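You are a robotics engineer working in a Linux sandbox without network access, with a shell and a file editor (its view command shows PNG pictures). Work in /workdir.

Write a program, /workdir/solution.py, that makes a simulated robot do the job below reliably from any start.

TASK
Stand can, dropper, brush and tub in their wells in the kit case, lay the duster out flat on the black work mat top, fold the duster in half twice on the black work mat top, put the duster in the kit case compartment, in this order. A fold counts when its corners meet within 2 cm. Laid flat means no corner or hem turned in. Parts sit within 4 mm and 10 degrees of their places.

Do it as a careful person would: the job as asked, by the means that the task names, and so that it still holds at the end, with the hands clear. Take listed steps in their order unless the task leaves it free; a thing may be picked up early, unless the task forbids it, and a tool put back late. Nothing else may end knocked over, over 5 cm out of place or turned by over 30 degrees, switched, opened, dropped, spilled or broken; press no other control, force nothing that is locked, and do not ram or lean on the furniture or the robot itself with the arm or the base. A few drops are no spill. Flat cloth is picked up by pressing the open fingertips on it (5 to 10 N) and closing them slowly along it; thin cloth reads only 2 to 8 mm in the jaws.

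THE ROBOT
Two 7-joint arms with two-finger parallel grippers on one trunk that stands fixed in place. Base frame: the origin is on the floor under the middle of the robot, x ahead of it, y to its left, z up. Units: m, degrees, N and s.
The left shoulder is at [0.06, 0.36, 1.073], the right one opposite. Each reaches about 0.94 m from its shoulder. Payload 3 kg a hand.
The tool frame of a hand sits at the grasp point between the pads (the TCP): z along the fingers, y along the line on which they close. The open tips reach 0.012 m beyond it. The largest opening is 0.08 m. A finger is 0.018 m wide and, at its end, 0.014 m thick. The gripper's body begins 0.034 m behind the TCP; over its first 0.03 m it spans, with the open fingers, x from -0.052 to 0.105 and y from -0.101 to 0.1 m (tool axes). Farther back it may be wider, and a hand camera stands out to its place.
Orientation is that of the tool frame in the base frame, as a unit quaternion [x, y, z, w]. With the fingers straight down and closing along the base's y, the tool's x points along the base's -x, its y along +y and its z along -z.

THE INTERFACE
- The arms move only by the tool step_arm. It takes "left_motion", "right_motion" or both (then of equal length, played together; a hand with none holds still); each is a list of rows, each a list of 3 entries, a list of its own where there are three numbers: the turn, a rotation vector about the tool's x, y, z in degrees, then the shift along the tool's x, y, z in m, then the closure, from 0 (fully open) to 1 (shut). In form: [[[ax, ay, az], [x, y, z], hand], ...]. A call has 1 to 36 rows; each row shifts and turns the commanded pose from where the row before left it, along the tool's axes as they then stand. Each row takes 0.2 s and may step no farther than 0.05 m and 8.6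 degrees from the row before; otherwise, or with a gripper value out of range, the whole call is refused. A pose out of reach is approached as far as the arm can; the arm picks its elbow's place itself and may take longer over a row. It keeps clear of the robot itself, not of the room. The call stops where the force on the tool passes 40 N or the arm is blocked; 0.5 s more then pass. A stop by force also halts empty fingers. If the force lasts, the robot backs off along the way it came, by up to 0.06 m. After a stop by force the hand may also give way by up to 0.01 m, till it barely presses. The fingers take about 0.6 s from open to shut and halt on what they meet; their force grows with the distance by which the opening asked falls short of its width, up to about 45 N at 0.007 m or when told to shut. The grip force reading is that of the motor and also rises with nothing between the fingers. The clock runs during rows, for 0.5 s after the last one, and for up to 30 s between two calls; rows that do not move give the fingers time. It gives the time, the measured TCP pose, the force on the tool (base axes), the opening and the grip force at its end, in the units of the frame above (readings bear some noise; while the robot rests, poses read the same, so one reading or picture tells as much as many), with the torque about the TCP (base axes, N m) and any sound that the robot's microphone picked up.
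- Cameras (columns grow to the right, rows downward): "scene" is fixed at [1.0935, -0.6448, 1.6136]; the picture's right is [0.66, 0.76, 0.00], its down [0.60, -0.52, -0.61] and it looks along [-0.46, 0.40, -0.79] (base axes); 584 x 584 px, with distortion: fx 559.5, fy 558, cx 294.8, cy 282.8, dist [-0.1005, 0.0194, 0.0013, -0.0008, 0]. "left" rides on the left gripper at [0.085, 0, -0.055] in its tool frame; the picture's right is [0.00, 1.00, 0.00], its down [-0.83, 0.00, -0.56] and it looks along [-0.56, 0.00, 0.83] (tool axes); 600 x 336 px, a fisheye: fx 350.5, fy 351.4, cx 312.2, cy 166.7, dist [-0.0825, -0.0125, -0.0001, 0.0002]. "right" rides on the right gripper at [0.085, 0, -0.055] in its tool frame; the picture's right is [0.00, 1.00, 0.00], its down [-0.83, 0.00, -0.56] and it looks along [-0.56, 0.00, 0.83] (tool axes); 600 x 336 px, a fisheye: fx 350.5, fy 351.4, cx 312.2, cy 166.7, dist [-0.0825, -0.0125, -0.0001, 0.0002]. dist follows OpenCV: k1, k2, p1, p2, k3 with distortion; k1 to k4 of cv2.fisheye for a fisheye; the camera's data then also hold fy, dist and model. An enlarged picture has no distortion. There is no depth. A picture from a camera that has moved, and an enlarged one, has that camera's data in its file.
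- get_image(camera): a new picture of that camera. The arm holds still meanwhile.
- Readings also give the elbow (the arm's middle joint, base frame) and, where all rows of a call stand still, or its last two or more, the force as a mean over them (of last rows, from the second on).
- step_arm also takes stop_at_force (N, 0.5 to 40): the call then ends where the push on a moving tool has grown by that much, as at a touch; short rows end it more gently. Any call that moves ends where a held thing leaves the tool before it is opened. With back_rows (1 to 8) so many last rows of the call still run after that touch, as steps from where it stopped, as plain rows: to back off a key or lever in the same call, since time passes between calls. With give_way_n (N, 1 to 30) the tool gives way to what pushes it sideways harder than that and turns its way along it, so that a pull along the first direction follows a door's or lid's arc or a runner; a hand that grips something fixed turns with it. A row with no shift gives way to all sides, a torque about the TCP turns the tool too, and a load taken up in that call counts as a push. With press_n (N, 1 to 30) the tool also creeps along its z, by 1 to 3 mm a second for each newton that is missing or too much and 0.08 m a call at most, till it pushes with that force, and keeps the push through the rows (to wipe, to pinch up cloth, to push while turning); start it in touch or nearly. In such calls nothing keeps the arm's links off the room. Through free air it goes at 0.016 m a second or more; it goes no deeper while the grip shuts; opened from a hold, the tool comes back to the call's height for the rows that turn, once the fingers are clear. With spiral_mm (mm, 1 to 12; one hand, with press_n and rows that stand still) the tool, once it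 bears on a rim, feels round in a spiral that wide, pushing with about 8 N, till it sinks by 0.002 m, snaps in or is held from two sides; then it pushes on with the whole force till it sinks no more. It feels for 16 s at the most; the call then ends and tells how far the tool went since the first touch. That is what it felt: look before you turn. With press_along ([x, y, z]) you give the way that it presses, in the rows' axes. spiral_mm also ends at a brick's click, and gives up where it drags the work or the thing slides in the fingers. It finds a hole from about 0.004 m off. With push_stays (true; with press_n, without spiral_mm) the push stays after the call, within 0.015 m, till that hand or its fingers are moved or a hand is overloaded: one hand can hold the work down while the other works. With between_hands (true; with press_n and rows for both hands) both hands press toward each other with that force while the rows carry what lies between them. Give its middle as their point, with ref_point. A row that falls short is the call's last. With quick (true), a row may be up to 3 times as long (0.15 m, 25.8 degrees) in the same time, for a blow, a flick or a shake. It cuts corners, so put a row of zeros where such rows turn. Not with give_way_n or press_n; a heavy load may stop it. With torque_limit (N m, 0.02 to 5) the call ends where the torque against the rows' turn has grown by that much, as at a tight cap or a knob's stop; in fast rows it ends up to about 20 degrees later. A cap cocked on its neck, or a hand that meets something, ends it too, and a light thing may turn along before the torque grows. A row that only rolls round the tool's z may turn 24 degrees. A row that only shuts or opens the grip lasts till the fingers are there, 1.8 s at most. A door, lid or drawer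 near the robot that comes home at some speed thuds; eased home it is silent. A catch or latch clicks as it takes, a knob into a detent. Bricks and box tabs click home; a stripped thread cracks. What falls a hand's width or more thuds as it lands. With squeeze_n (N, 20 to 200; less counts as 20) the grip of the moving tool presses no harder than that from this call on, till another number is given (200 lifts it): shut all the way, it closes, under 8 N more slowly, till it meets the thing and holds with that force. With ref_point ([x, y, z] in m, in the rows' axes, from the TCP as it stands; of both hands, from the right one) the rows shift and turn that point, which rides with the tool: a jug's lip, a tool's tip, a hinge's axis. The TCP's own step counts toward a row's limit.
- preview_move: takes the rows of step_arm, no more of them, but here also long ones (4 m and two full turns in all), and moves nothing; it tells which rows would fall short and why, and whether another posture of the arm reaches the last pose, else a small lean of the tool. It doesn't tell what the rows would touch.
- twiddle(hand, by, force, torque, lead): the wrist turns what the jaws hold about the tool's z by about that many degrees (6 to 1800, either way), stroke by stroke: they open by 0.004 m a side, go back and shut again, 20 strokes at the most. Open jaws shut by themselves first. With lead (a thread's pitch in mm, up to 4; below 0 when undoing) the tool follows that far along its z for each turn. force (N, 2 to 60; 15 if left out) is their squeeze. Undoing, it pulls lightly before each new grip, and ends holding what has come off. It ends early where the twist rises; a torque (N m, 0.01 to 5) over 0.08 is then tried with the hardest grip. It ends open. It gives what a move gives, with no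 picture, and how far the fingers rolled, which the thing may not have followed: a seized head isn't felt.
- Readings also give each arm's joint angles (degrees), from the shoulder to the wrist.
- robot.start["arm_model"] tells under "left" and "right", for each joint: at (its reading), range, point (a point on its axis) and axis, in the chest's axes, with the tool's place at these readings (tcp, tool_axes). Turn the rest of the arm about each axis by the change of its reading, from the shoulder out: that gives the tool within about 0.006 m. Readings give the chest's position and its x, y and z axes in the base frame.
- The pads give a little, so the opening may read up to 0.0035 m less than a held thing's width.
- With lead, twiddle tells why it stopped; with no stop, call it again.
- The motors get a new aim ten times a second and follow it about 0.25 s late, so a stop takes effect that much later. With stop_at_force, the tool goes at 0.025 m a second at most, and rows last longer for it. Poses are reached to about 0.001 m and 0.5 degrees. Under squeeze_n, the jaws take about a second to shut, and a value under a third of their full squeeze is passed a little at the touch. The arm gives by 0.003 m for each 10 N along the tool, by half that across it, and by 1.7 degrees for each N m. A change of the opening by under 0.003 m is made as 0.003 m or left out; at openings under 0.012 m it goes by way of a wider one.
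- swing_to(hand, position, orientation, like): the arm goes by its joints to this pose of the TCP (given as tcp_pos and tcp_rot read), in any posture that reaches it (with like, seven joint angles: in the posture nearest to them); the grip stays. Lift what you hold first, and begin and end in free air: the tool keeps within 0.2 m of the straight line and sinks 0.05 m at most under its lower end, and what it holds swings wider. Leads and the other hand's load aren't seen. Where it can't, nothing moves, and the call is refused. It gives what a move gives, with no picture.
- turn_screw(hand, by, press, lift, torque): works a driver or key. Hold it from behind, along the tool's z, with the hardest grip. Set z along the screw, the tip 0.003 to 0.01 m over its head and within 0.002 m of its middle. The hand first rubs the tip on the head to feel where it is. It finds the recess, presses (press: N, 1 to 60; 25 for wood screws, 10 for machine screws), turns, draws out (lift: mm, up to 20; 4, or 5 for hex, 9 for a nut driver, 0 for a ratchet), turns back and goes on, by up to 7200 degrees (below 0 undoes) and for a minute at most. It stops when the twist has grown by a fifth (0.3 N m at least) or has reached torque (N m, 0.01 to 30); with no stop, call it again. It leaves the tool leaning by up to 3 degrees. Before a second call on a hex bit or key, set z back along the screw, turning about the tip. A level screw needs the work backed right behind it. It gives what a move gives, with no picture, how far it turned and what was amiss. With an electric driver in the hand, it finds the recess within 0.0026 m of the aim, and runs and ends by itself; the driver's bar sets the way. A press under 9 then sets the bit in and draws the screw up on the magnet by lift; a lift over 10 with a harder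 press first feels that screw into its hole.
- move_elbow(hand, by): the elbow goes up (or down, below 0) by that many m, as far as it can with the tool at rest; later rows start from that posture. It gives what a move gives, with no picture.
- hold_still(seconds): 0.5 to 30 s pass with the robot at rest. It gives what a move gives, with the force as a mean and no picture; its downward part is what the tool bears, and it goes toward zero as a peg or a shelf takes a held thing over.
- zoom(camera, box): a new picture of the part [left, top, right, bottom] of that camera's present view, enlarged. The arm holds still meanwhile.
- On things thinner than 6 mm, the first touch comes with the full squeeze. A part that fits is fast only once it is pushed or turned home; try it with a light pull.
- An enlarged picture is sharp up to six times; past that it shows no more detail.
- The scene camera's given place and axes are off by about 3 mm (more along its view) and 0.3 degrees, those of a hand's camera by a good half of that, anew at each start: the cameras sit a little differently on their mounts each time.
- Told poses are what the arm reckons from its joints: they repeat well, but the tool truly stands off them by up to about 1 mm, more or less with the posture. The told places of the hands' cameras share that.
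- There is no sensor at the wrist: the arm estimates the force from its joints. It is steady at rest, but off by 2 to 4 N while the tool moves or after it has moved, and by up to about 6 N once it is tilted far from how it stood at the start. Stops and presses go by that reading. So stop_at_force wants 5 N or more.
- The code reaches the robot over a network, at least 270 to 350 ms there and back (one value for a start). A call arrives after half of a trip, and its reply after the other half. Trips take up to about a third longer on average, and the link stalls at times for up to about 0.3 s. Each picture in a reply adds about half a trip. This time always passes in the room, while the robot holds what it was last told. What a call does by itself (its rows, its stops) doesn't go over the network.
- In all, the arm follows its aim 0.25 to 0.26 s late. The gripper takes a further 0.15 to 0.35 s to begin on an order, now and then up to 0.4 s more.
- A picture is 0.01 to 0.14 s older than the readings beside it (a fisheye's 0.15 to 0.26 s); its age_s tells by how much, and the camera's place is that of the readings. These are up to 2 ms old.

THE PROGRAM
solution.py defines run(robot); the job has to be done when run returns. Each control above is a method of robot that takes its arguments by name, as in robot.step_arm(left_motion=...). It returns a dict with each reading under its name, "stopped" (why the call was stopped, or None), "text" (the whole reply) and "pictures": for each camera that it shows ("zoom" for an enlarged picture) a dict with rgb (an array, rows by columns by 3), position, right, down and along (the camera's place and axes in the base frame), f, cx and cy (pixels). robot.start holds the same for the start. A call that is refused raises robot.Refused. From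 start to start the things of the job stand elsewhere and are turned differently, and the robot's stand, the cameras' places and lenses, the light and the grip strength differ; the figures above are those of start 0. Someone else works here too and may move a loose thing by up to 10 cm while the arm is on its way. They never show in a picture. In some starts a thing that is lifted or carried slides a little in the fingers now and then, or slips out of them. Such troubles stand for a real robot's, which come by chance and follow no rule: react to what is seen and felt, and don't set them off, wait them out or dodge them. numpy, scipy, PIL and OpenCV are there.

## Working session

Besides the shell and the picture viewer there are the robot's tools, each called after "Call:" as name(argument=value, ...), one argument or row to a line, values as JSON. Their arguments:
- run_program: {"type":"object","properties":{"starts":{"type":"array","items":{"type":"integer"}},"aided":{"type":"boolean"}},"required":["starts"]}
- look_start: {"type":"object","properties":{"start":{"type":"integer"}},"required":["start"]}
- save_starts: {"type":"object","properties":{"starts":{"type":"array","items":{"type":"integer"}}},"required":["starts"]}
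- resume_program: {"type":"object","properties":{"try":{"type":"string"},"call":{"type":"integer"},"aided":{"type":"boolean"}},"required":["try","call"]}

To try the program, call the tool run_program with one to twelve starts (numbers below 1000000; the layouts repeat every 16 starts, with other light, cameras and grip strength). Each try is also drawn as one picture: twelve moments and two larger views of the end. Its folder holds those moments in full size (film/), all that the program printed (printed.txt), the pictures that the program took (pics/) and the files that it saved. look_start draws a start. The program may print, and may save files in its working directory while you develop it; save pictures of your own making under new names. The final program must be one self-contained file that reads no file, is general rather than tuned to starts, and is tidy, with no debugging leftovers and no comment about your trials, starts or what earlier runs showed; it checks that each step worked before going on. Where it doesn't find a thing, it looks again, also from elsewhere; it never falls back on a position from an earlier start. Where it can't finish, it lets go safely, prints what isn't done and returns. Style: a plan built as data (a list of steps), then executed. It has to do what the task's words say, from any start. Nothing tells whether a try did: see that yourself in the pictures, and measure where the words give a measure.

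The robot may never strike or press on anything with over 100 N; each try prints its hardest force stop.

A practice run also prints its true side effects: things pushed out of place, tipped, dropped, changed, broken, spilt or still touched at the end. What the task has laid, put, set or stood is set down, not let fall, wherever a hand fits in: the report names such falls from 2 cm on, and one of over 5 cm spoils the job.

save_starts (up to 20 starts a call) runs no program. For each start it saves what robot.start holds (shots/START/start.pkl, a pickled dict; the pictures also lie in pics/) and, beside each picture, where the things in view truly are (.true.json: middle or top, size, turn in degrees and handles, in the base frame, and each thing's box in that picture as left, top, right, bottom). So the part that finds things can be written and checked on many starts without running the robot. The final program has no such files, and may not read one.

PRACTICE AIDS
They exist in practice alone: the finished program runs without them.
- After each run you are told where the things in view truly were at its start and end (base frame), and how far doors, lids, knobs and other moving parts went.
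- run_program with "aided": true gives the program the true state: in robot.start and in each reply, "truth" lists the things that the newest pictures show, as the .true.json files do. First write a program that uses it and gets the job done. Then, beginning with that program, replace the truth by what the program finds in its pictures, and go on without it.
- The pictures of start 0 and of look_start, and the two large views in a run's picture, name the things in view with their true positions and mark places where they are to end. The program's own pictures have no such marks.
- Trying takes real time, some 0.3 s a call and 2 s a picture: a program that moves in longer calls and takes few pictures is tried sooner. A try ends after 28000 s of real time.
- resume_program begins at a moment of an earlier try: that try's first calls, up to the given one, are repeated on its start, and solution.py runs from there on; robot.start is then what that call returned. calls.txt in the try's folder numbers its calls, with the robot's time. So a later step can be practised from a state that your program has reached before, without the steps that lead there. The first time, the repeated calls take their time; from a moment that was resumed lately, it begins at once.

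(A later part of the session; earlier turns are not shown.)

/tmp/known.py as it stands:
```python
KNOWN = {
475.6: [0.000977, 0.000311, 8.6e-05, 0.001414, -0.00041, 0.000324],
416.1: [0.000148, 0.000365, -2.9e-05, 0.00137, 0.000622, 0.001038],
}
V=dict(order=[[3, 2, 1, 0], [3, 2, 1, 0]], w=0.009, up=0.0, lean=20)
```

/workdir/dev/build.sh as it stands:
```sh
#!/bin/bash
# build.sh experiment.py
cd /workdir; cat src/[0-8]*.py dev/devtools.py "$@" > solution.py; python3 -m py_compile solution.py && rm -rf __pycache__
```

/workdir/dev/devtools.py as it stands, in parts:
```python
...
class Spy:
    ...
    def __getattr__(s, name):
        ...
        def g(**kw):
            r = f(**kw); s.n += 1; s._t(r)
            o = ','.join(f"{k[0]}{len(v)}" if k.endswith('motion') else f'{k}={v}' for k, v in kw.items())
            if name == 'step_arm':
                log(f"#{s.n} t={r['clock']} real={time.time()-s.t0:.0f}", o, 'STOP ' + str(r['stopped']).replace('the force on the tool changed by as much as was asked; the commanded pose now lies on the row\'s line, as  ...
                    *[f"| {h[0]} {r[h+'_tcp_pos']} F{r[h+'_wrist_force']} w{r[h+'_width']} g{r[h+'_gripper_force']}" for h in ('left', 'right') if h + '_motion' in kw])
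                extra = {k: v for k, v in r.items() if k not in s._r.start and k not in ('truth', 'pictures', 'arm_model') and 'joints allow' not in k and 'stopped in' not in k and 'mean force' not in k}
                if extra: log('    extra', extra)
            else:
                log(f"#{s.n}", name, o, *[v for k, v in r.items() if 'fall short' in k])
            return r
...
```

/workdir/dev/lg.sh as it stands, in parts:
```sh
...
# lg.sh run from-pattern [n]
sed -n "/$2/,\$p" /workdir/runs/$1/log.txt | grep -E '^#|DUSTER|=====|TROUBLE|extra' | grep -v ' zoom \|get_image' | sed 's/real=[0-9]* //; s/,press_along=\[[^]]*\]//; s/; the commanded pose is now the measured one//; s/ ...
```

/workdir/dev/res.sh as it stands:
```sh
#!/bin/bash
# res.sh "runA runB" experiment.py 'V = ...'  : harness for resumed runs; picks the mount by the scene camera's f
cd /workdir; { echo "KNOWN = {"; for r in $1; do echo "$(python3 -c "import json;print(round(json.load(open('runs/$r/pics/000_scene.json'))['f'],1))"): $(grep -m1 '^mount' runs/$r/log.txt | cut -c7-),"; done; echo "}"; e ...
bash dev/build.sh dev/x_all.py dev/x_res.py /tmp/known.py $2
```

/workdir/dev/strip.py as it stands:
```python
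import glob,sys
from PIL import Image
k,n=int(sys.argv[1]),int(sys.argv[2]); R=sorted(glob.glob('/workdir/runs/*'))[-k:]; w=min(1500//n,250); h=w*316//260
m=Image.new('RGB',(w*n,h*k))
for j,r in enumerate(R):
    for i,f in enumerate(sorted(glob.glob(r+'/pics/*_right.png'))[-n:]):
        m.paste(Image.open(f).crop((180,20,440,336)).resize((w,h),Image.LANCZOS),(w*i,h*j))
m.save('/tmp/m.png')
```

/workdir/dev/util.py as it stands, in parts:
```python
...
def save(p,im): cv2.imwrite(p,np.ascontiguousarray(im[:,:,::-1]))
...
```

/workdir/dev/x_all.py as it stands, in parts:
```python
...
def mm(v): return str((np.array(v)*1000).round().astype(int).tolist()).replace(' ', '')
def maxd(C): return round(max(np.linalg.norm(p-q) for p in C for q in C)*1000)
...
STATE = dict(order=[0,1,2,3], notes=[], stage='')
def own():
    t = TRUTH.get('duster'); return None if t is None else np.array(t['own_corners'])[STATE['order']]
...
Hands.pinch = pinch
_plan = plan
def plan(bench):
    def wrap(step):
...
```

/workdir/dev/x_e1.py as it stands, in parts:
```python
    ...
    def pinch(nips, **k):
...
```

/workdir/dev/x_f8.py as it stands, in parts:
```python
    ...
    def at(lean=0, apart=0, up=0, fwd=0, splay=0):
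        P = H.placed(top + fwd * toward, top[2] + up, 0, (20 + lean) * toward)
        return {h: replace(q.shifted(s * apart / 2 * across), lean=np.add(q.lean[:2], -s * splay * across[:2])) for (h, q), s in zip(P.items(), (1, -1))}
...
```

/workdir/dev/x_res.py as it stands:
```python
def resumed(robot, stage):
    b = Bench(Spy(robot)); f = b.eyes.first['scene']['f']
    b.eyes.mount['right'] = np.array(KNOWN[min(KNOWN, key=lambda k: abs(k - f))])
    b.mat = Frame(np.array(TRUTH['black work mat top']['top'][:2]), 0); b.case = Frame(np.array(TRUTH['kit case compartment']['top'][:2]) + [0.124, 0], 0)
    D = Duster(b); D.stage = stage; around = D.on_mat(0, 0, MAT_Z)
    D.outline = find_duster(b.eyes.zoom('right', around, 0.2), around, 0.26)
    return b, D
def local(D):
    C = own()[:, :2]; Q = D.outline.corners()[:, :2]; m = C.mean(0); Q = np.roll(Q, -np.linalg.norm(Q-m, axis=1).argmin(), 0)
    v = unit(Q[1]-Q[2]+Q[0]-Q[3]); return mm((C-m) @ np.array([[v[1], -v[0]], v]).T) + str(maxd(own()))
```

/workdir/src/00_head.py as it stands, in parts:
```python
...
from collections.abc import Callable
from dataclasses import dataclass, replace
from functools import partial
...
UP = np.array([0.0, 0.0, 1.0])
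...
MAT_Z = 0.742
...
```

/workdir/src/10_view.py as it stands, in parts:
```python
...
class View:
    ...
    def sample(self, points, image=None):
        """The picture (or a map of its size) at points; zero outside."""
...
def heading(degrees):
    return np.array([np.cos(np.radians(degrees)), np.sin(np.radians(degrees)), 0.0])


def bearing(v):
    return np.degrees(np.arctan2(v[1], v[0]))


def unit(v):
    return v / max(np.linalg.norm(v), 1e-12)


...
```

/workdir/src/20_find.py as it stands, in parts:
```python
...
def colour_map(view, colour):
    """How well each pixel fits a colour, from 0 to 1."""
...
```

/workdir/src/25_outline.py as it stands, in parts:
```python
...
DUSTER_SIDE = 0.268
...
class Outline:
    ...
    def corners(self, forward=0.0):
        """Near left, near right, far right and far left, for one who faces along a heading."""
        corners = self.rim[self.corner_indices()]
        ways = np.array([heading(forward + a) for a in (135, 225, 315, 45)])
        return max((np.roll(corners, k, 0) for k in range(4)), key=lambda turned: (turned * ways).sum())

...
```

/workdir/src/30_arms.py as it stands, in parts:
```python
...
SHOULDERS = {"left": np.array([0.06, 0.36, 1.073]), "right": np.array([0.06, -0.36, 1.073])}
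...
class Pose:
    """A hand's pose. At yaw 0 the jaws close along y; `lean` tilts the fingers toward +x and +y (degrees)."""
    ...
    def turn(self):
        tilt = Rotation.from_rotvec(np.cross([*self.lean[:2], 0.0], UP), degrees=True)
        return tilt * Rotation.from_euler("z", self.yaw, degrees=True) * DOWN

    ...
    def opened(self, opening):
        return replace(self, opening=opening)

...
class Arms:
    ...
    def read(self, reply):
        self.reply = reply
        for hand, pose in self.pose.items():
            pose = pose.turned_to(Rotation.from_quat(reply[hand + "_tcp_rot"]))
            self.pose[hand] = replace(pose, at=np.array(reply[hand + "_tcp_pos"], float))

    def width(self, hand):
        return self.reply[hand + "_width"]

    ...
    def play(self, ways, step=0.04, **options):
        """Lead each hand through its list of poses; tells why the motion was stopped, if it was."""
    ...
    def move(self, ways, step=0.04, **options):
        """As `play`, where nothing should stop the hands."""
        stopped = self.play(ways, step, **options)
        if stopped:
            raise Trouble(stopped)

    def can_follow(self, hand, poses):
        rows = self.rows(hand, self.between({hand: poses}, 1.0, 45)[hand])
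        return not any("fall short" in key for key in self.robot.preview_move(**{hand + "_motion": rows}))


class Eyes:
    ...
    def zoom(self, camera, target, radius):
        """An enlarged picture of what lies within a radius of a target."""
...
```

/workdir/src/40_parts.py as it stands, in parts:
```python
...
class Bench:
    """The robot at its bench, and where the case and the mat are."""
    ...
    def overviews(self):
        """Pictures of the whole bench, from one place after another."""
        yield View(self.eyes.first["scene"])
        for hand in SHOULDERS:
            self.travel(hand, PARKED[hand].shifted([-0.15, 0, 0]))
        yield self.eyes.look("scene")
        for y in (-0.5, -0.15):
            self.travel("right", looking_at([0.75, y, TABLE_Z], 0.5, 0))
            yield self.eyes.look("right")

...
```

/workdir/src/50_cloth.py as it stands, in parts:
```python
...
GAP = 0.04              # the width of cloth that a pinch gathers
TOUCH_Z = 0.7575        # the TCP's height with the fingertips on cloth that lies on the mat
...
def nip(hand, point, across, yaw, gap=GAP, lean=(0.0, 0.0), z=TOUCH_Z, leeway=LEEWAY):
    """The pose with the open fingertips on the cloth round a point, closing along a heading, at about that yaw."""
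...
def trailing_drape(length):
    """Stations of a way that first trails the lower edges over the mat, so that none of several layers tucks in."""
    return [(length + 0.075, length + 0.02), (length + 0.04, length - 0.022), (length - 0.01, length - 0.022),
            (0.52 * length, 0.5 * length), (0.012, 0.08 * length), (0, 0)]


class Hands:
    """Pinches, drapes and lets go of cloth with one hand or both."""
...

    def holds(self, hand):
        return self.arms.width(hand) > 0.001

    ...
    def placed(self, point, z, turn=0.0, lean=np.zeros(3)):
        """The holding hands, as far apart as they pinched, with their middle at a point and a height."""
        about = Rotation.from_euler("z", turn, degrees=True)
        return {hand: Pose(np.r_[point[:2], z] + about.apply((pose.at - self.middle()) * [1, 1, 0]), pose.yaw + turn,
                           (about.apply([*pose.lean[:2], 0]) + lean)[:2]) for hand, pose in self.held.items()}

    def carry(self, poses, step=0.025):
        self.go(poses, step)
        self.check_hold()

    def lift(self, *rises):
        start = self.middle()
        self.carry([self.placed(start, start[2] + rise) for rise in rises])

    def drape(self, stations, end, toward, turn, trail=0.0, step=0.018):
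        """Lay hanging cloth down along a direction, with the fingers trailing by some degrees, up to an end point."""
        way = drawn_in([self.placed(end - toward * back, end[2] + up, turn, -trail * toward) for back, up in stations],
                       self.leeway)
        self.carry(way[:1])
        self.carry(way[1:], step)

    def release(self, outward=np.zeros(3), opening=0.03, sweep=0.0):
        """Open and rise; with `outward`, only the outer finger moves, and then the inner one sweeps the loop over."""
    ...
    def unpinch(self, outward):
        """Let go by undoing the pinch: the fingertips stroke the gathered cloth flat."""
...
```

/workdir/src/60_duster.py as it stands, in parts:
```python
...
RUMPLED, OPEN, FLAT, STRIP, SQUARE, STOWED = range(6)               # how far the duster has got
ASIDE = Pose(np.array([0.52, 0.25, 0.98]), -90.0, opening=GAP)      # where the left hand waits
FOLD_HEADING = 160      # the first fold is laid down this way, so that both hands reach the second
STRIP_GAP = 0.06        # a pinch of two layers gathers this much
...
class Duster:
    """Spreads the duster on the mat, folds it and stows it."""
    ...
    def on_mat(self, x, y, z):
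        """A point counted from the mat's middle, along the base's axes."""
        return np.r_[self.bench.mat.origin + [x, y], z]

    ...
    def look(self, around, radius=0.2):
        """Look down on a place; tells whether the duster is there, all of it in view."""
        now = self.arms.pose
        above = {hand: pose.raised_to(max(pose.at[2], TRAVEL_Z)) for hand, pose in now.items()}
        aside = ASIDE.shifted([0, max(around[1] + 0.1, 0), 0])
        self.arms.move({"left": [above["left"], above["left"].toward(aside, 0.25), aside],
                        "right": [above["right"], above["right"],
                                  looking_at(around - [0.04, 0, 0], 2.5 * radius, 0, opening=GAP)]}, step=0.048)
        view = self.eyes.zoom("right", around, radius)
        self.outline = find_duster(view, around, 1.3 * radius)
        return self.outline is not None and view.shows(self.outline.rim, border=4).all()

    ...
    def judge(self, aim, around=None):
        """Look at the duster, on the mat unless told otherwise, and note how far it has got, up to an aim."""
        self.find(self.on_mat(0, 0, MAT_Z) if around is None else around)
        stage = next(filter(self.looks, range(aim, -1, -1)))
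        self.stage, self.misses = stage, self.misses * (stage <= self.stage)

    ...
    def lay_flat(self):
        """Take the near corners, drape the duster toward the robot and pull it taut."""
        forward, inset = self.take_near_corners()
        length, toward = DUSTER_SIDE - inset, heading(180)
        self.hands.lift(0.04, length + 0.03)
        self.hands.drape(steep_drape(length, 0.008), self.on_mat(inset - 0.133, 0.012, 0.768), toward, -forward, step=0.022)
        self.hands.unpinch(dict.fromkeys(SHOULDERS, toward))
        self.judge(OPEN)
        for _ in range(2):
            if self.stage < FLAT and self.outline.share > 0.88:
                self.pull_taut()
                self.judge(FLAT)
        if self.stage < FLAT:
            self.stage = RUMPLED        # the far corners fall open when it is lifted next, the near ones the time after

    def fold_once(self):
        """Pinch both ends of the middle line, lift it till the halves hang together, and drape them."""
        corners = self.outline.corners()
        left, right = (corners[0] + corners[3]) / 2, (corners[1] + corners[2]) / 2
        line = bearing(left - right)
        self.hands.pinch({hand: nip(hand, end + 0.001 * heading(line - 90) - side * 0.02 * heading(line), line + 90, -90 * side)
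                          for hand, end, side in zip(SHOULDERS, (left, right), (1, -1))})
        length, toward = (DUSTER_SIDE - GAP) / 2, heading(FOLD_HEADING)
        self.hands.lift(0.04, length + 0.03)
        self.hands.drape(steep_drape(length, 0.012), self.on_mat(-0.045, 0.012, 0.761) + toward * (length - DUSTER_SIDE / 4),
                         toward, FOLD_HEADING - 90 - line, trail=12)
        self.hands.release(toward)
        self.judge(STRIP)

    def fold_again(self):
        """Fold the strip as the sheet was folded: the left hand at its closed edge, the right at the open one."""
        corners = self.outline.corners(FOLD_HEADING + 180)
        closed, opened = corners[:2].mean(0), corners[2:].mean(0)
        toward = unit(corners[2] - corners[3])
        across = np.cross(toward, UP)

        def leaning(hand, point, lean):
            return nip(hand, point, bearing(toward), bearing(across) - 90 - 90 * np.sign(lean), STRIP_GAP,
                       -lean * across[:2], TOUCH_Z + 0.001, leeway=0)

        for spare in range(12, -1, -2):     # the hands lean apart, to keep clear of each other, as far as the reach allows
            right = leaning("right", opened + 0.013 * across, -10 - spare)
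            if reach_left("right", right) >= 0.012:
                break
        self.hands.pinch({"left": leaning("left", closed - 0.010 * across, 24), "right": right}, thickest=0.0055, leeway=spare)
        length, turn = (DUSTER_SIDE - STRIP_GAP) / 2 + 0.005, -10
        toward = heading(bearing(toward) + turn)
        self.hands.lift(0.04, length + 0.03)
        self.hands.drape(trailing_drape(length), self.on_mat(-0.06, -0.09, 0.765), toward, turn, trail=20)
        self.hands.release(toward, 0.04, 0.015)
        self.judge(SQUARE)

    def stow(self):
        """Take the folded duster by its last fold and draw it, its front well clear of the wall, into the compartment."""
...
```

```bash
cd /workdir; python3 - <<'EOF'
s=open('src/60_duster.py').read()
old=s[s.index("        self.hands.lift(0.04, length + 0.03)\n        self.hands.drape(trailing_drape"):s.index("        self.hands.release(toward, 0.04, 0.015)")]
new='''        drape = partial(self.hands.drape, end=self.on_mat(-0.06, -0.09, 0.765), toward=toward, turn=turn, trail=20)
        self.hands.lift(0.04, length + 0.03)
        drape(trailing_drape(length))
        for _ in range(2):
            if not self.bulges(toward):
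                break
            self.hands.grip_anew("right")
            drape([(0.04, 0.6 * length), (0.1, length + 0.03), *trailing_drape(length)])
'''
s=s.replace(old,new)
s=s.replace('''    def fold_again(self):''','''    def bulges(self, toward):
        """Whether the lowest layer has caught on the right hand's front finger, and so loops out ahead of it."""
        pose, view = self.arms.pose["right"], self.eyes.look("right")
        ahead = 0.006 * np.sign(pose.turn.inv().apply(toward)[1])
        below_finger = pose.at + pose.turn.apply([(0.009, ahead, z) for z in np.arange(0.012, 0.03, 0.001)])
        return view.sample(below_finger, colour_map(view, "yellow")).mean() > 0.08

    def fold_again(self):''')
s=s.replace("end + 0.001 * heading(line - 90)","end + 0.002 * heading(line - 90)")
open('src/60_duster.py','w').write(s)
s=open('src/50_cloth.py').read()
s=s.replace('''    def holds(self, hand):''','''    def grip_anew(self, hand):
        """Ease the jaws round cloth that rests on the mat, and shut them again."""
        self.arms.move({hand: [self.arms.pose[hand].opened(w) for w in [0.009] * 3 + [0] * 4]})

    def holds(self, hand):''')
open('src/50_cloth.py','w').write(s)
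s=open('dev/x_all.py').read()
s=s.replace("_plan = plan\n",'''_bulges = Duster.bulges
def bulges(self, toward):
    r = _bulges(self, toward); C = own()
    if r: STATE['notes'].append(f"bulge {maxd(C) if C is not None else ''}")
    return r
Duster.bulges = bulges
_plan = plan
''')
open('dev/x_all.py','w').write(s)
s=open('dev/devtools.py').read()
s=s.replace('''g{r[h+'_gripper_force']}" for h''','''g{r[h+'_gripper_force']} J{[round(j) for j in r[h+'_joint angles']]}".replace(', ', ',') for h''')
open('dev/devtools.py','w').write(s)
EOF
cat > dev/x_e2.py <<'EOF'
def run(robot):
    b, D = resumed(robot, STRIP); A = b.arms
    def show(tag): print(tag, *[f"{h[0]} {np.round(A.reply[h+'_elbow'], 2).tolist()} {np.round(A.reply[h+'_joint angles']).astype(int).tolist()}".replace(', ', ',') for h in SHOULDERS])
    show('look'); print([[round(v) for v in j['range']] for j in (lambda m: m['joints'] if isinstance(m, dict) and 'joints' in m else [])(robot.start.get('arm_model', {}).get('right', {}))])
    for h, like in V.items():
        t = A.reply['clock']; A.read(A.robot.swing_to(hand=h, position=A.pose[h].at.tolist(), orientation=A.pose[h].turn.as_quat().tolist(), like=like)); show(f"swung {A.reply['clock']-t:.0f}s")
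    touch = D.hands.touch
    def t2(*a):
        r = touch(*a); show('touch'); return r
    D.hands.touch = t2
    D.fold_again(); print(local(D), D.stage, STATE['notes']); show('look')
EOF
bash dev/res.sh "041_start12 041_start14" dev/x_e2.py "V=dict(right=[0,0,0,120,0,60,0], left=[0,0,0,120,0,60,90])"
```

```text
(no output)
```

Call:
resume_program(
  try="041_start14",
  call=134,
  aided=true,
)

```text
start 14: the program crashed; ended at 311 s after 7 calls; force stops 0; side effects: none; picture: runs/060_start14/film.png
truly, at the start (base frame, m): spray can middle [0.806, -0.336, 0.794], turned -51.0 degrees; oil dropper middle [0.632, -0.258, 0.779], turned -163.0 degrees; dusting brush middle [0.631, -0.375, 0.785], turned -118.0 degrees; swab tub middle [0.736, -0.351, 0.779], turned -96.0 degrees; duster middle [0.667, 0.153, 0.756], its own corners [[0.584, 0.246, 0.746], [0.562, 0.064, 0.745], [0.772, 0.061, 0.745], [0.777, 0.242, 0.745]], 53% lying open; black work mat top top [0.73, -0.145, 0.742], turned -90.0 degrees; kit case compartment top [0.675, -0.517, 0.744], turned -90.0 degrees; rag dish middle [0.669, 0.153, 0.751], turned -91.0 degrees; new battery middle [0.62, 0.288, 0.771], turned -82.0 degrees
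truly, at the end (base frame, m): spray can middle [0.801, -0.444, 0.798], turned -50.0 degrees; oil dropper middle [0.8, -0.49, 0.781], turned -83.0 degrees; dusting brush middle [0.799, -0.532, 0.789], turned -89.0 degrees; swab tub middle [0.799, -0.585, 0.783], turned -47.0 degrees; duster middle [0.693, -0.141, 0.744], its own corners [[0.8, -0.03, 0.743], [0.712, -0.286, 0.745], [0.708, -0.287, 0.743], [0.793, -0.032, 0.743]], 53% lying open; black work mat top top [0.73, -0.145, 0.742], turned -90.0 degrees; kit case compartment top [0.675, -0.517, 0.744], turned -90.0 degrees; rag dish middle [0.67, 0.153, 0.751], turned -91.0 degrees; kit case middle [0.71, -0.517, 0.757], turned -90.0 degrees; new battery middle [0.62, 0.288, 0.771], turned -82.0 degrees; scrap tray middle [0.862, 0.26, 0.755], turned -90.0 degrees
 [42,-6,-28,140,-4,46,-74] r [0.13,-0.4,1.39] [-89,14,118,117,-13,70,34]
[]
swung 6s l [0.11,0.36,1.4] [42,-6,-28,140,-4,46,-74] r [0.1,-0.33,1.4] [5,-7,18,117,2,69,22]
swung 3s l [0.22,0.63,1.17] [106,-75,-78,133,-71,88,-29] r [0.1,-0.33,1.4] [5,-7,18,117,2,69,22]
Traceback (most recent call last):
  File "solution.py", line 1728, in run
    D.fold_again(); print(local(D), D.stage, STATE['notes']); show('look')
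    ~~~~~~~~~~~~^^
  File "solution.py", line 1477, in fold_again
    self.hands.pinch({"left": leaning("left", closed - 0.010 * across, 24), "right": right}, thickest=0.0055, leeway=spare)
    ~~~~~~~~~~~~~~~~^^^^^^^^^^^^^^^^^^^^^^^^^^^^^^^^^^^^^^^^^^^^^^^^^^^^^^^^^^^^^^^^^^^^^^^^^^^^^^^^^^^^^^^^^^^^^^^^^^^^^^^
  File "solution.py", line 1673, in pinch
    try: _pinch(self, nips, *a, **k)
         ~~~~~~^^^^^^^^^^^^^^^^^^^^^
  File "solution.py", line 1208, in pinch
    self.held, self.nips, self.outward = self.touch(nips, leeway), nips, outward
                                         ~~~~~~~~~~^^^^^^^^^^^^^^
  File "solution.py", line 1726, in t2
    r = touch(*a); show('touch'); return r
  File "solution.py", line 1192, in touch
    self.hover(nips)
    ~~~~~~~~~~^^^^^^
  File "solution.py", line 1180, in hover
    self.go([{hand: now[hand].raised_to(max(now[hand].at[2], TRAVEL_Z)) for hand in nips},
    ~~~~~~~^^^^^^^^^^^^^^^^^^^^^^^^^^^^^^^^^^^^^^^^^^^^^^^^^^^^^^^^^^^^^^^^^^^^^^^^^^^^^^^
  File "solution.py", line 1174, in go
    self.arms.move({hand: [in_reach(hand, at[hand], self.leeway) for at in poses] for hand in poses[0]}, step)
    ~~~~~~~~~~~~~~^^^^^^^^^^^^^^^^^^^^^^^^^^^^^^^^^^^^^^^^^^^^^^^^^^^^^^^^^^^^^^^^^^^^^^^^^^^^^^^^^^^^^^^^^^^^
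  File "solution.py", line 622, in move
    raise Trouble(stopped)
<run_path>.Trouble: the left arm fell short
```

```bash
cd /workdir; python3 - <<'EOF'
s=open('src/30_arms.py').read()
s=s.replace('''    def can_follow(self, hand, poses):''','''    def unwind(self, hand):
        """Bring an arm whose shoulder has wound up back to a plain posture. The hand must be high, in free air."""
        joints, pose = self.reply[hand + "_joint angles"], self.pose[hand]
        if max(abs(joints[0]), abs(joints[2])) > 55:
            with suppress(self.robot.Refused):
                self.read(self.robot.swing_to(hand=hand, position=pose.at.tolist(), orientation=pose.turn.as_quat().tolist(),
                                              like=[0, 0, 0, 120, 0, 60, float(pose.yaw)]))

    def can_follow(self, hand, poses):''')
open('src/30_arms.py','w').write(s)
s=open('src/00_head.py').read()
s=s.replace("from dataclasses import","from contextlib import suppress\nfrom dataclasses import")
open('src/00_head.py','w').write(s)
s=open('src/60_duster.py').read()
s=s.replace("ASIDE = Pose(np.array([0.52, 0.25, 0.98]), -90.0, opening=GAP)      #","ASIDE = Pose(np.array([0.52, 0.25, 1.04]), -90.0, opening=GAP)      #")
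s=s.replace('''        view = self.eyes.zoom("right", around, radius)
        self.outline''','''        for hand in SHOULDERS:
            self.arms.unwind(hand)
        view = self.eyes.zoom("right", around, radius)
        self.outline''')
open('src/60_duster.py','w').write(s)
s=open('dev/x_e2.py').read()
s=s[:s.index("    for h, like")]+"    D.judge(STRIP); show('judged')\n"+s[s.index("    touch = "):]
s=s.replace("; print([[round(v) for v in j['range']] for j in (lambda m: m['joints'] if isinstance(m, dict) and 'joints' in m else [])(robot.start.get('arm_model', {}).get('right', {}))])","")
s=s.replace("    D.fold_again(); print(local(D), D.stage, STATE['notes']); show('look')","    try: D.fold_again(); print(local(D), D.stage, STATE['notes'][1:]); show('look'); D.stow(); print(local(D), D.stage)\n    except Trouble as e: print(e)")
open('dev/x_e2.py','w').write(s)
EOF
bash dev/res.sh "041_start12 041_start14" dev/x_e2.py "V=0"
```

```text
(no output)
```

Call:
resume_program(
  try="041_start14",
  call=134,
  aided=true,
)

```text
start 14: the program ran to its end; ended at 366 s after 25 calls; force stops 0; side effects: none; picture: runs/061_start14/film.png
truly, at the start (base frame, m): spray can middle [0.806, -0.336, 0.794], turned -51.0 degrees; oil dropper middle [0.632, -0.258, 0.779], turned -163.0 degrees; dusting brush middle [0.631, -0.375, 0.785], turned -118.0 degrees; swab tub middle [0.736, -0.351, 0.779], turned -96.0 degrees; duster middle [0.667, 0.153, 0.756], its own corners [[0.584, 0.246, 0.746], [0.562, 0.064, 0.745], [0.772, 0.061, 0.745], [0.777, 0.242, 0.745]], 53% lying open; black work mat top top [0.73, -0.145, 0.742], turned -90.0 degrees; kit case compartment top [0.675, -0.517, 0.744], turned -90.0 degrees; rag dish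 middle [0.669, 0.153, 0.751], turned -91.0 degrees; new battery middle [0.62, 0.288, 0.771], turned -82.0 degrees
truly, at the end (base frame, m): spray can middle [0.801, -0.444, 0.798], turned -50.0 degrees; oil dropper middle [0.8, -0.49, 0.781], turned -83.0 degrees; dusting brush middle [0.799, -0.532, 0.789], turned -89.0 degrees; swab tub middle [0.799, -0.585, 0.783], turned -47.0 degrees; duster middle [0.673, -0.528, 0.749], its own corners [[0.743, -0.47, 0.745], [0.737, -0.461, 0.745], [0.727, -0.452, 0.751], [0.724, -0.461, 0.75]], 28% lying open; black work mat top top [0.73, -0.145, 0.742], turned -90.0 degrees; kit case compartment top [0.675, -0.517, 0.744], turned -90.0 degrees; new battery middle [0.62, 0.288, 0.771], turned -82.0 degrees; thick lens middle [0.718, 0.36, 0.85], turned -90.0 degrees; reflector cup middle [0.718, 0.36, 0.833], turned -90.0 degrees; lantern head middle [0.718, 0.36, 0.825], turned -90.0 degrees; rag dish middle [0.67, 0.153, 0.751], turned -91.0 degrees; lantern body middle [0.718, 0.36, 0.769], turned -90.0 degrees; scrap tray middle [0.862, 0.26, 0.755], turned -90.0 degrees
look l [0.11,0.36,1.4] [42,-6,-28,140,-4,46,-74] r [0.13,-0.4,1.39] [-89,14,118,117,-13,70,34]
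judged l [0.09,0.39,1.4] [45,-12,-30,136,-8,55,-70] r [0.1,-0.33,1.4] [0,-6,23,116,2,70,22]
touch l [0.26,0.12,1.18] [55,57,-16,90,8,13,22] r [0.38,-0.32,1.12] [1,69,24,58,-13,72,-142]
[[7,-1],[4,-9],[-7,3],[-4,6]]17 4 ['f2 17 [[7,-1],[4,-9],[-7,3],[-4,7]]']
look l [0.09,0.4,1.4] [53,-14,-38,136,-10,56,-68] r [0.1,-0.32,1.39] [-14,-7,36,117,5,69,21]
touch l [0.09,0.4,1.39] [53,-14,-38,136,-10,56,-68] r [0.33,-0.38,1.26] [-10,41,19,115,-14,22,45]
[[9,-10],[4,0],[-5,9],[-9,1]]25 5
```

```bash
cd /workdir; grep '^#' runs/061_start14/log.txt | grep -v zoom | tail -16 | sed 's/real=[0-9]* //; s/,press_along=\[[^]]*\]//; s/J\[[^]]*\]//g' | cut -c1-200; python3 - <<'EOF'
import glob,numpy as np
from PIL import Image
P=sorted(glob.glob('runs/061_start14/pics/*_zoom.png'))[-3:]
m=Image.new('RGB',(1500,500))
for i,b in enumerate(P):
    im=Image.open(b); W=im.width; A=np.array(im.convert('RGB')).astype(int); mk=(A[...,0]>A[...,2]+50)&(A[...,1]>A[...,2]+30); ys,xs=np.nonzero(mk); cx,cy=np.median(xs),np.median(ys); h=W*(0.36 if i==0 else 0.24)
    m.paste(im.crop((cx-h,cy-h,cx+h,cy+h)).resize((500,500),Image.LANCZOS),(i*500,0))
m.save('/tmp/m.png')
EOF
```

```text
#5 t=309.9 l27,r27   | l [0.6414,-0.1216,0.785] F[1.0,-0.5,-1.1] w0.0583 g0.1  | r [0.748,-0.1548,0.7826] F[0.7,0.3,-0.5] w0.0592 g0.0 
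#6 t=311.8 l4,r4,stop_at_force=7   | l [0.6392,-0.1211,0.7608] F[0.7,-0.1,-2.8] w0.0583 g0.1  | r [0.749,-0.1556,0.7606] F[1.4,0.9,-0.2] w0.0592 g0.1 
#7 t=317.9 l18,r18,press_n=7   | l [0.6406,-0.1228,0.7588] F[3.2,-1.3,7.2] w0.0034 g42.2  | r [0.7506,-0.1553,0.758] F[-0.5,1.1,6.0] w0.0034 g41.8 
#8 t=320.0 l6,r6   | l [0.6405,-0.122,0.8913] F[3.1,-0.6,-2.7] w0.0034 g42.2  | r [0.7496,-0.1554,0.892] F[-0.7,0.9,-0.8] w0.0034 g41.8 
#9 t=321.8 l4,r4   | l [0.7074,-0.0492,0.8948] F[1.0,0.4,-1.6] w0.0034 g42.0  | r [0.8101,-0.1005,0.895] F[-0.9,0.7,1.4] w0.0034 g42.5 
#10 t=325.7 l15,r15   | l [0.6184,-0.209,0.7654] F[2.0,0.5,0.7] w0.0034 g41.9  | r [0.7213,-0.2592,0.7655] F[-0.5,2.5,1.9] w0.0034 g41.3 
#11 get_image camera=right
#12 t=329.5 l11,r11   | l [0.6012,-0.2397,0.8657] F[-0.5,0.0,-1.8] w0.0401 g0.1  | r [0.704,-0.2906,0.8646] F[1.0,1.0,1.3] w0.0405 g0.0 
#13 t=335.6 l26,r26   | l [0.5204,0.2502,1.0396] F[1.2,-0.1,-1.0] w0.0401 g0.1  | r [0.5403,-0.1447,1.1275] F[1.4,0.1,-0.5] w0.0405 g0.0 
#15 t=339.3 r11   | r [0.6621,-0.2472,0.7837] F[0.7,1.9,1.3] w0.0295 g0.0 
#16 t=341.2 r5,stop_at_force=7   | r [0.6604,-0.2469,0.7584] F[0.0,0.2,-0.3] w0.0295 g0.2 
#17 t=344.3 r11,press_n=7   | r [0.6685,-0.2339,0.7565] F[-0.5,0.1,6.9] w0.0085 g35.2 
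#18 t=352.4 r36   | r [0.6773,-0.5465,0.7782] F[1.4,2.4,0.0] w0.0032 g14.0 
#19 t=353.9 r3   | r [0.6794,-0.5722,0.7665] F[0.6,2.4,2.7] w0.0032 g13.9 
#20 t=362.1 r11   | r [0.6786,-0.5723,0.8655] F[1.5,0.3,-0.9] w0.0223 g0.0 
#21 t=364.8 l9,r9   | l [0.5207,0.2497,1.0392] F[-0.3,-0.6,-1.4] w0.0401 g0.1  | r [0.4906,-0.516,1.1279] F[1.1,1.6,-0.2] w0.0403 g0.0 
```

View /tmp/m.png

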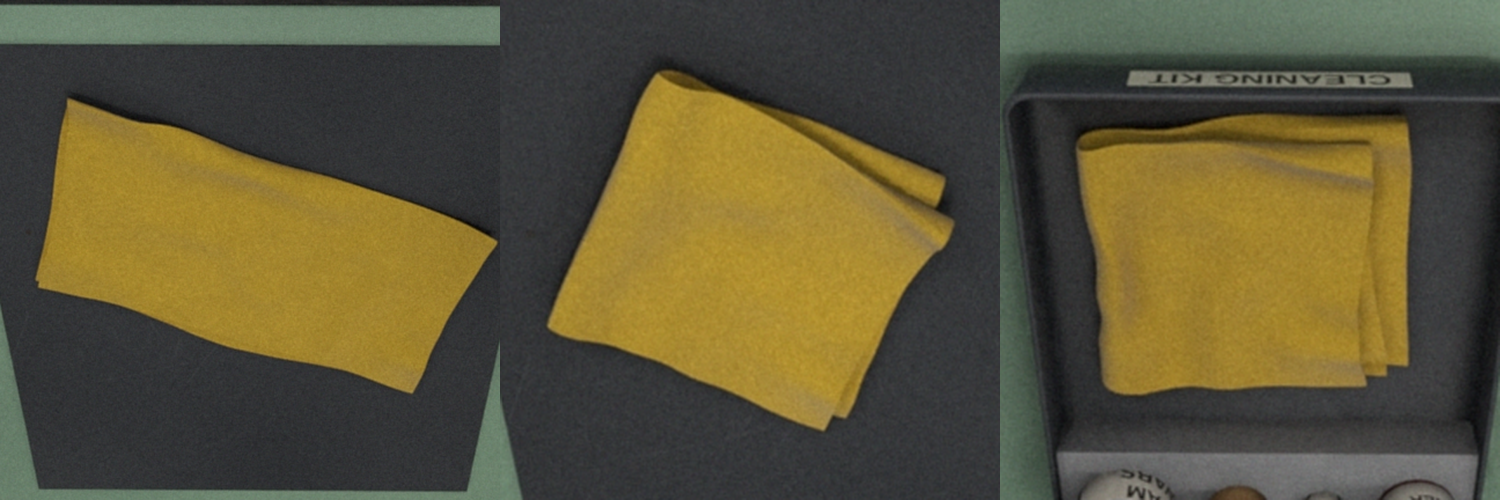

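```bash
cd /workdir; cat > dev/x_s3.py <<'EOF'
def run(robot):
    b, D = resumed(robot, STRIP); A = b.arms; H = D.hands
    if D.outline.share > 0.4: D.judge(STRIP); D.fold_again()
    print(local(D))
    for depth, lean, clear in V:
        rim, middle = D.outline.rim, D.outline.middle; corners = D.outline.corners(FOLD_HEADING - 90)
        out = heading(bearing(corners[0] - corners[1]) + 90)
        edge = middle + out * ((rim - middle) @ out)[np.abs(np.cross(rim - middle, out)[:, 2]) < 0.012].max()
        gap = (depth + clear) / 1000
        try: H.pinch({"right": nip("right", edge - (depth / 1000 - gap / 2) * out, bearing(out), -30, gap, -lean * out[:2], TOUCH_Z + 0.002)}, {"right": out})
        except Trouble: pass
        w, g = A.width('right'), A.reply['right_gripper_force']; b.eyes.look('right')
        H.unpinch(H.outward); D.look(D.on_mat(0, 0, MAT_Z)); print(f"{depth}/{lean}: w{w*1e3:.1f} g{g:.0f} d{maxd(own())};", end=' ')
    print(local(D))
EOF
bash dev/res.sh "041_start12 041_start14 041_start9 041_start6 038_start2" dev/x_s3.py "V=[(23.5,8,5.5),(19,8,6),(15,8,6),(19,3,6),(19,13,6),(23.5,8,5.5)]"
```

```text
(no output)
```

Call:
resume_program(
  try="041_start14",
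  call=134,
  aided=true,
)

```text
start 14: the program ran to its end; ended at 453 s after 71 calls; force stops 0; side effects: none; picture: runs/062_start14/film.png
truly, at the start (base frame, m): spray can middle [0.806, -0.336, 0.794], turned -51.0 degrees; oil dropper middle [0.632, -0.258, 0.779], turned -163.0 degrees; dusting brush middle [0.631, -0.375, 0.785], turned -118.0 degrees; swab tub middle [0.736, -0.351, 0.779], turned -96.0 degrees; duster middle [0.667, 0.153, 0.756], its own corners [[0.584, 0.246, 0.746], [0.562, 0.064, 0.745], [0.772, 0.061, 0.745], [0.777, 0.242, 0.745]], 53% lying open; black work mat top top [0.73, -0.145, 0.742], turned -90.0 degrees; kit case compartment top [0.675, -0.517, 0.744], turned -90.0 degrees; rag dish middle [0.669, 0.153, 0.751], turned -91.0 degrees; new battery middle [0.62, 0.288, 0.771], turned -82.0 degrees
truly, at the end (base frame, m): spray can middle [0.801, -0.444, 0.798], turned -50.0 degrees; oil dropper middle [0.8, -0.49, 0.781], turned -83.0 degrees; dusting brush middle [0.799, -0.532, 0.789], turned -89.0 degrees; swab tub middle [0.799, -0.585, 0.783], turned -47.0 degrees; duster middle [0.724, -0.118, 0.747], its own corners [[0.811, -0.089, 0.743], [0.813, -0.095, 0.743], [0.806, -0.078, 0.745], [0.798, -0.071, 0.747]], 27% lying open; black work mat top top [0.73, -0.145, 0.742], turned -90.0 degrees; kit case compartment top [0.675, -0.517, 0.744], turned -90.0 degrees; new battery middle [0.62, 0.288, 0.771], turned -82.0 degrees; thick lens middle [0.718, 0.36, 0.85], turned -90.0 degrees; reflector cup middle [0.718, 0.36, 0.833], turned -90.0 degrees; lantern head middle [0.718, 0.36, 0.825], turned -90.0 degrees; rag dish middle [0.67, 0.153, 0.751], turned -91.0 degrees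; lantern body middle [0.718, 0.36, 0.769], turned -90.0 degrees; scrap tray middle [0.862, 0.26, 0.755], turned -90.0 degrees
[[7,-1],[9,-11],[-5,2],[-11,10]]29
23.5/8: w8.5 g42 d29; 19/8: w7.9 g28 d29; 15/8: w2.0 g42 d30; 19/3: w2.0 g42 d30; 19/13: w2.0 g30 d30; 23.5/8: w2.2 g21 d29; [[6,-4],[10,-9],[-3,4],[-13,8]]29
```

Call:
resume_program(
  try="041_start9",
  call=155,
  aided=true,
)

```text
start 9: the program ran to its end; ended at 480 s after 58 calls; force stops 0; side effects: none; picture: runs/063_start9/film.png
truly, at the start (base frame, m): spray can middle [0.809, -0.418, 0.794], turned -125.0 degrees; oil dropper middle [0.656, -0.413, 0.777], turned 51.0 degrees; dusting brush middle [0.703, -0.395, 0.785], turned -10.0 degrees; swab tub middle [0.919, -0.41, 0.779], turned 49.0 degrees; duster middle [0.673, 0.102, 0.756], its own corners [[0.594, 0.198, 0.746], [0.564, 0.017, 0.745], [0.774, 0.006, 0.745], [0.786, 0.187, 0.745]], 54% lying open; black work mat top top [0.73, -0.195, 0.742], turned -90.0 degrees; kit case compartment top [0.675, -0.567, 0.744], turned -90.0 degrees; new battery middle [0.62, 0.238, 0.771], turned -82.0 degrees; rag dish middle [0.676, 0.102, 0.751], turned -93.0 degrees; thick lens middle [0.718, 0.31, 0.85], turned -90.0 degrees; reflector cup middle [0.718, 0.31, 0.833], turned -90.0 degrees; lantern head middle [0.718, 0.31, 0.825], turned -90.0 degrees; sponge middle [0.2, -0.72, 0.776]; lantern body middle [0.718, 0.31, 0.769], turned -90.0 degrees
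truly, at the end (base frame, m): spray can middle [0.8, -0.495, 0.798], turned -125.0 degrees; oil dropper middle [0.798, -0.54, 0.781], turned 112.0 degrees; dusting brush middle [0.798, -0.581, 0.789], turned 31.0 degrees; swab tub middle [0.799, -0.636, 0.783], turned 100.0 degrees; duster middle [0.735, -0.187, 0.746], its own corners [[0.831, -0.183, 0.743], [0.823, -0.183, 0.743], [0.819, -0.171, 0.744], [0.824, -0.169, 0.745]], 28% lying open; black work mat top top [0.73, -0.195, 0.742], turned -90.0 degrees; kit case compartment top [0.675, -0.567, 0.744], turned -90.0 degrees; thick lens middle [0.718, 0.31, 0.85], turned -90.0 degrees; new battery middle [0.62, 0.238, 0.771], turned -82.0 degrees; reflector cup middle [0.718, 0.31, 0.833], turned -90.0 degrees; lantern head middle [0.718, 0.31, 0.825], turned -90.0 degrees; lantern body middle [0.718, 0.31, 0.769], turned -90.0 degrees; rag dish middle [0.676, 0.102, 0.751], turned -93.0 degrees
[[9,1],[3,-7],[-7,1],[-5,5]]16
23.5/8: w6.7 g15 d17; 19/8: w4.3 g20 d17; 15/8: w4.3 g20 d16; 19/3: w4.1 g23 d17; 19/13: w4.1 g18 d16; 23.5/8: w4.1 g24 d17; [[9,-1],[3,-6],[-8,1],[-5,6]]17
```

```bash
cd /workdir; python3 dev/strip.py 2 6
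```

```text
(no output)
```

View /tmp/m.png

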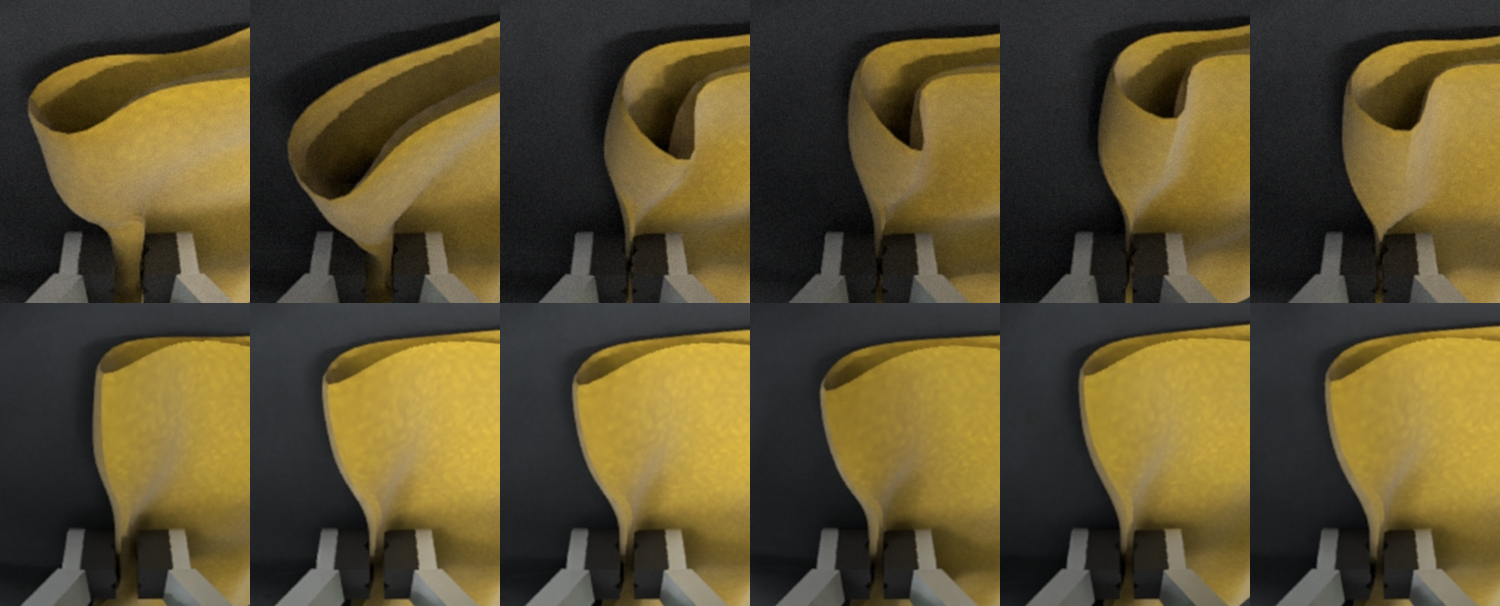

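```bash
cd /workdir; cat > dev/x_f10.py <<'EOF'
def run(robot):
    b = Bench(Spy(robot)); A = b.arms; H = Hands(A); f = round(b.eyes.first['scene']['f'], 1)
    for h in SHOULDERS: A.pose[h] = A.pose[h].opened(0)
    H.held = dict(A.pose); STATE['order'] = V['order'][list(KNOWN).index(min(KNOWN, key=lambda k: abs(k - f)))]; H.leeway = 0
    p = A.pose['right'].at.copy(); across = unit((A.pose['left'].at - p) * [1, 1, 0]); toward = heading(bearing(np.cross(UP, across)) - 10)
    F = np.array([-toward, np.cross(UP, toward), UP]).T; L = (DUSTER_SIDE - STRIP_GAP) / 2 + 0.005
    end = np.array([0.67, -0.235, 0.765])
    def show(tag):
        p = A.pose['right'].at
        b.eyes.look('left'); b.eyes.look('right'); print(tag, mm(((own() - np.r_[p[:2], 0.742]) @ F)[:, :2]), maxd(own()), [round(A.width(h) * 1e3, 1) for h in SHOULDERS], end='; ')
    if V['up']:
        H.lift(V['up']); A.play({h: [A.pose[h].opened(w) for w in [V['w']] * 3 + [0] * 4] for h in SHOULDERS})
    H.lift(0.04); show('lift'); H.lift(L + 0.03)
    way = [H.placed(end - toward * back, end[2] + up, -10, -20 * toward) for back, up in trailing_drape(L)]
    H.carry(way[:1]); show('hang'); H.carry(way[1:], 0.018); show('draped')
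EOF
cat > dev/strip.py <<'EOF'
import glob,sys
from PIL import Image
k,n=int(sys.argv[1]),int(sys.argv[2]); R=sorted(glob.glob('/workdir/runs/*'))[-k:]; w=min(1500//n,200); h=w*316//260
m=Image.new('RGB',(w*n,h*k))
for j,r in enumerate(R):
    for i,f in enumerate(sorted(glob.glob(r+'/pics/*_right.png')+(glob.glob(r+'/pics/*_left.png') if len(sys.argv)>3 else []))[-n:]):
        m.paste(Image.open(f).crop((180,20,440,336)).resize((w,h),Image.LANCZOS),(w*i,h*j))
m.save('/tmp/m.png')
EOF
bash dev/res.sh "041_start12 041_start7" dev/x_f10.py "V=dict($(cat /tmp/O), w=0.009, up=0.008)"
```

```text
(no output)
```

Call:
resume_program(
  try="041_start12",
  call=133,
  aided=true,
)

```text
start 12: the program ran to its end; ended at 324 s after 15 calls; force stops 0; side effects: ck duster is still touched; picture: runs/064_start12/film.png
truly, at the start (base frame, m): spray can middle [0.794, -0.376, 0.794], turned -94.0 degrees; oil dropper middle [0.859, -0.375, 0.777], turned 65.0 degrees; dusting brush middle [0.942, -0.28, 0.785], turned 164.0 degrees; swab tub middle [0.664, -0.358, 0.779], turned -119.0 degrees; duster middle [0.677, 0.145, 0.756], its own corners [[0.593, 0.236, 0.746], [0.573, 0.054, 0.745], [0.783, 0.054, 0.745], [0.786, 0.235, 0.745]], 52% lying open; black work mat top top [0.73, -0.145, 0.742], turned -90.0 degrees; kit case compartment top [0.675, -0.517, 0.744], turned -90.0 degrees; rag dish middle [0.68, 0.144, 0.751], turned -90.0 degrees; new battery middle [0.62, 0.288, 0.771], turned -82.0 degrees; kit case middle [0.71, -0.517, 0.757], turned -90.0 degrees; thick lens middle [0.718, 0.36, 0.85], turned -90.0 degrees; reflector cup middle [0.718, 0.36, 0.833], turned -90.0 degrees; lantern head middle [0.718, 0.36, 0.825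], turned -90.0 degrees; light puck middle [0.718, 0.36, 0.826], turned -90.0 degrees
truly, at the end (base frame, m): spray can middle [0.8, -0.445, 0.798], turned -93.0 degrees; dusting brush middle [0.8, -0.531, 0.789], turned -154.0 degrees; swab tub middle [0.799, -0.585, 0.783], turned -79.0 degrees; duster middle [0.694, -0.193, 0.749], its own corners [[0.784, -0.167, 0.743], [0.776, -0.175, 0.743], [0.773, -0.16, 0.744], [0.778, -0.162, 0.744]], 24% lying open; black work mat top top [0.73, -0.145, 0.742], turned -90.0 degrees; kit case middle [0.71, -0.517, 0.757], turned -90.0 degrees; rag dish middle [0.68, 0.144, 0.751], turned -90.0 degrees
lift [[91,-9],[-91,21],[-87,24],[94,-3]] 186 [3.6, 4.2]; hang [[17,3],[-1,-3],[-14,4],[23,8]] 37 [3.6, 4.2]; draped [[113,7],[113,1],[101,11],[111,14]] 15 [3.6, 4.2];
```

Call:
resume_program(
  try="041_start7",
  call=152,
  aided=true,
)

```text
start 7: the program ran to its end; ended at 345 s after 15 calls; force stops 0; side effects: ck duster is still touched; picture: runs/065_start7/film.png
truly, at the start (base frame, m): spray can middle [0.898, -0.437, 0.794], turned -59.0 degrees; oil dropper middle [0.555, -0.325, 0.777], turned 127.0 degrees; dusting brush middle [0.614, -0.372, 0.785], turned -38.0 degrees; swab tub middle [0.821, -0.338, 0.779], turned 123.0 degrees; duster middle [0.67, 0.126, 0.756], its own corners [[0.59, 0.221, 0.746], [0.562, 0.039, 0.745], [0.772, 0.032, 0.745], [0.782, 0.213, 0.745]], 54% lying open; black work mat top top [0.73, -0.145, 0.742], turned -90.0 degrees; kit case compartment top [0.675, -0.517, 0.744], turned -90.0 degrees; rag dish middle [0.672, 0.126, 0.751], turned -92.0 degrees; thick lens middle [0.718, 0.36, 0.85], turned -90.0 degrees; reflector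 cup middle [0.718, 0.36, 0.833], turned -90.0 degrees; lantern head middle [0.718, 0.36, 0.825], turned -90.0 degrees; new battery middle [0.62, 0.288, 0.771], turned -82.0 degrees; lantern body middle [0.718, 0.36, 0.769], turned -90.0 degrees; scrap tray middle [0.862, 0.26, 0.755], turned -90.0 degrees; kit case middle [0.71, -0.517, 0.757], turned -90.0 degrees
truly, at the end (base frame, m): spray can middle [0.799, -0.445, 0.798], turned -65.0 degrees; oil dropper middle [0.8, -0.491, 0.781], turned -172.0 degrees; dusting brush middle [0.8, -0.531, 0.789], turned -8.0 degrees; swab tub middle [0.8, -0.584, 0.783], turned 152.0 degrees; duster middle [0.697, -0.194, 0.749], its own corners [[0.785, -0.168, 0.744], [0.781, -0.182, 0.743], [0.777, -0.164, 0.744], [0.783, -0.167, 0.743]], 24% lying open; black work mat top top [0.73, -0.145, 0.742], turned -90.0 degrees; kit case middle [0.71, -0.517, 0.757], turned -90.0 degrees; rag dish middle [0.672, 0.126, 0.751], turned -92.0 degrees
lift [[90,-7],[-90,19],[-87,24],[91,-5]] 183 [3.6, 4.4]; hang [[22,7],[5,0],[-14,5],[27,7]] 40 [3.6, 4.4]; draped [[112,10],[112,4],[98,16],[112,13]] 18 [3.8, 4.4];
```

```bash
cd /workdir; python3 dev/strip.py 2 6 both
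```

```text
(no output)
```

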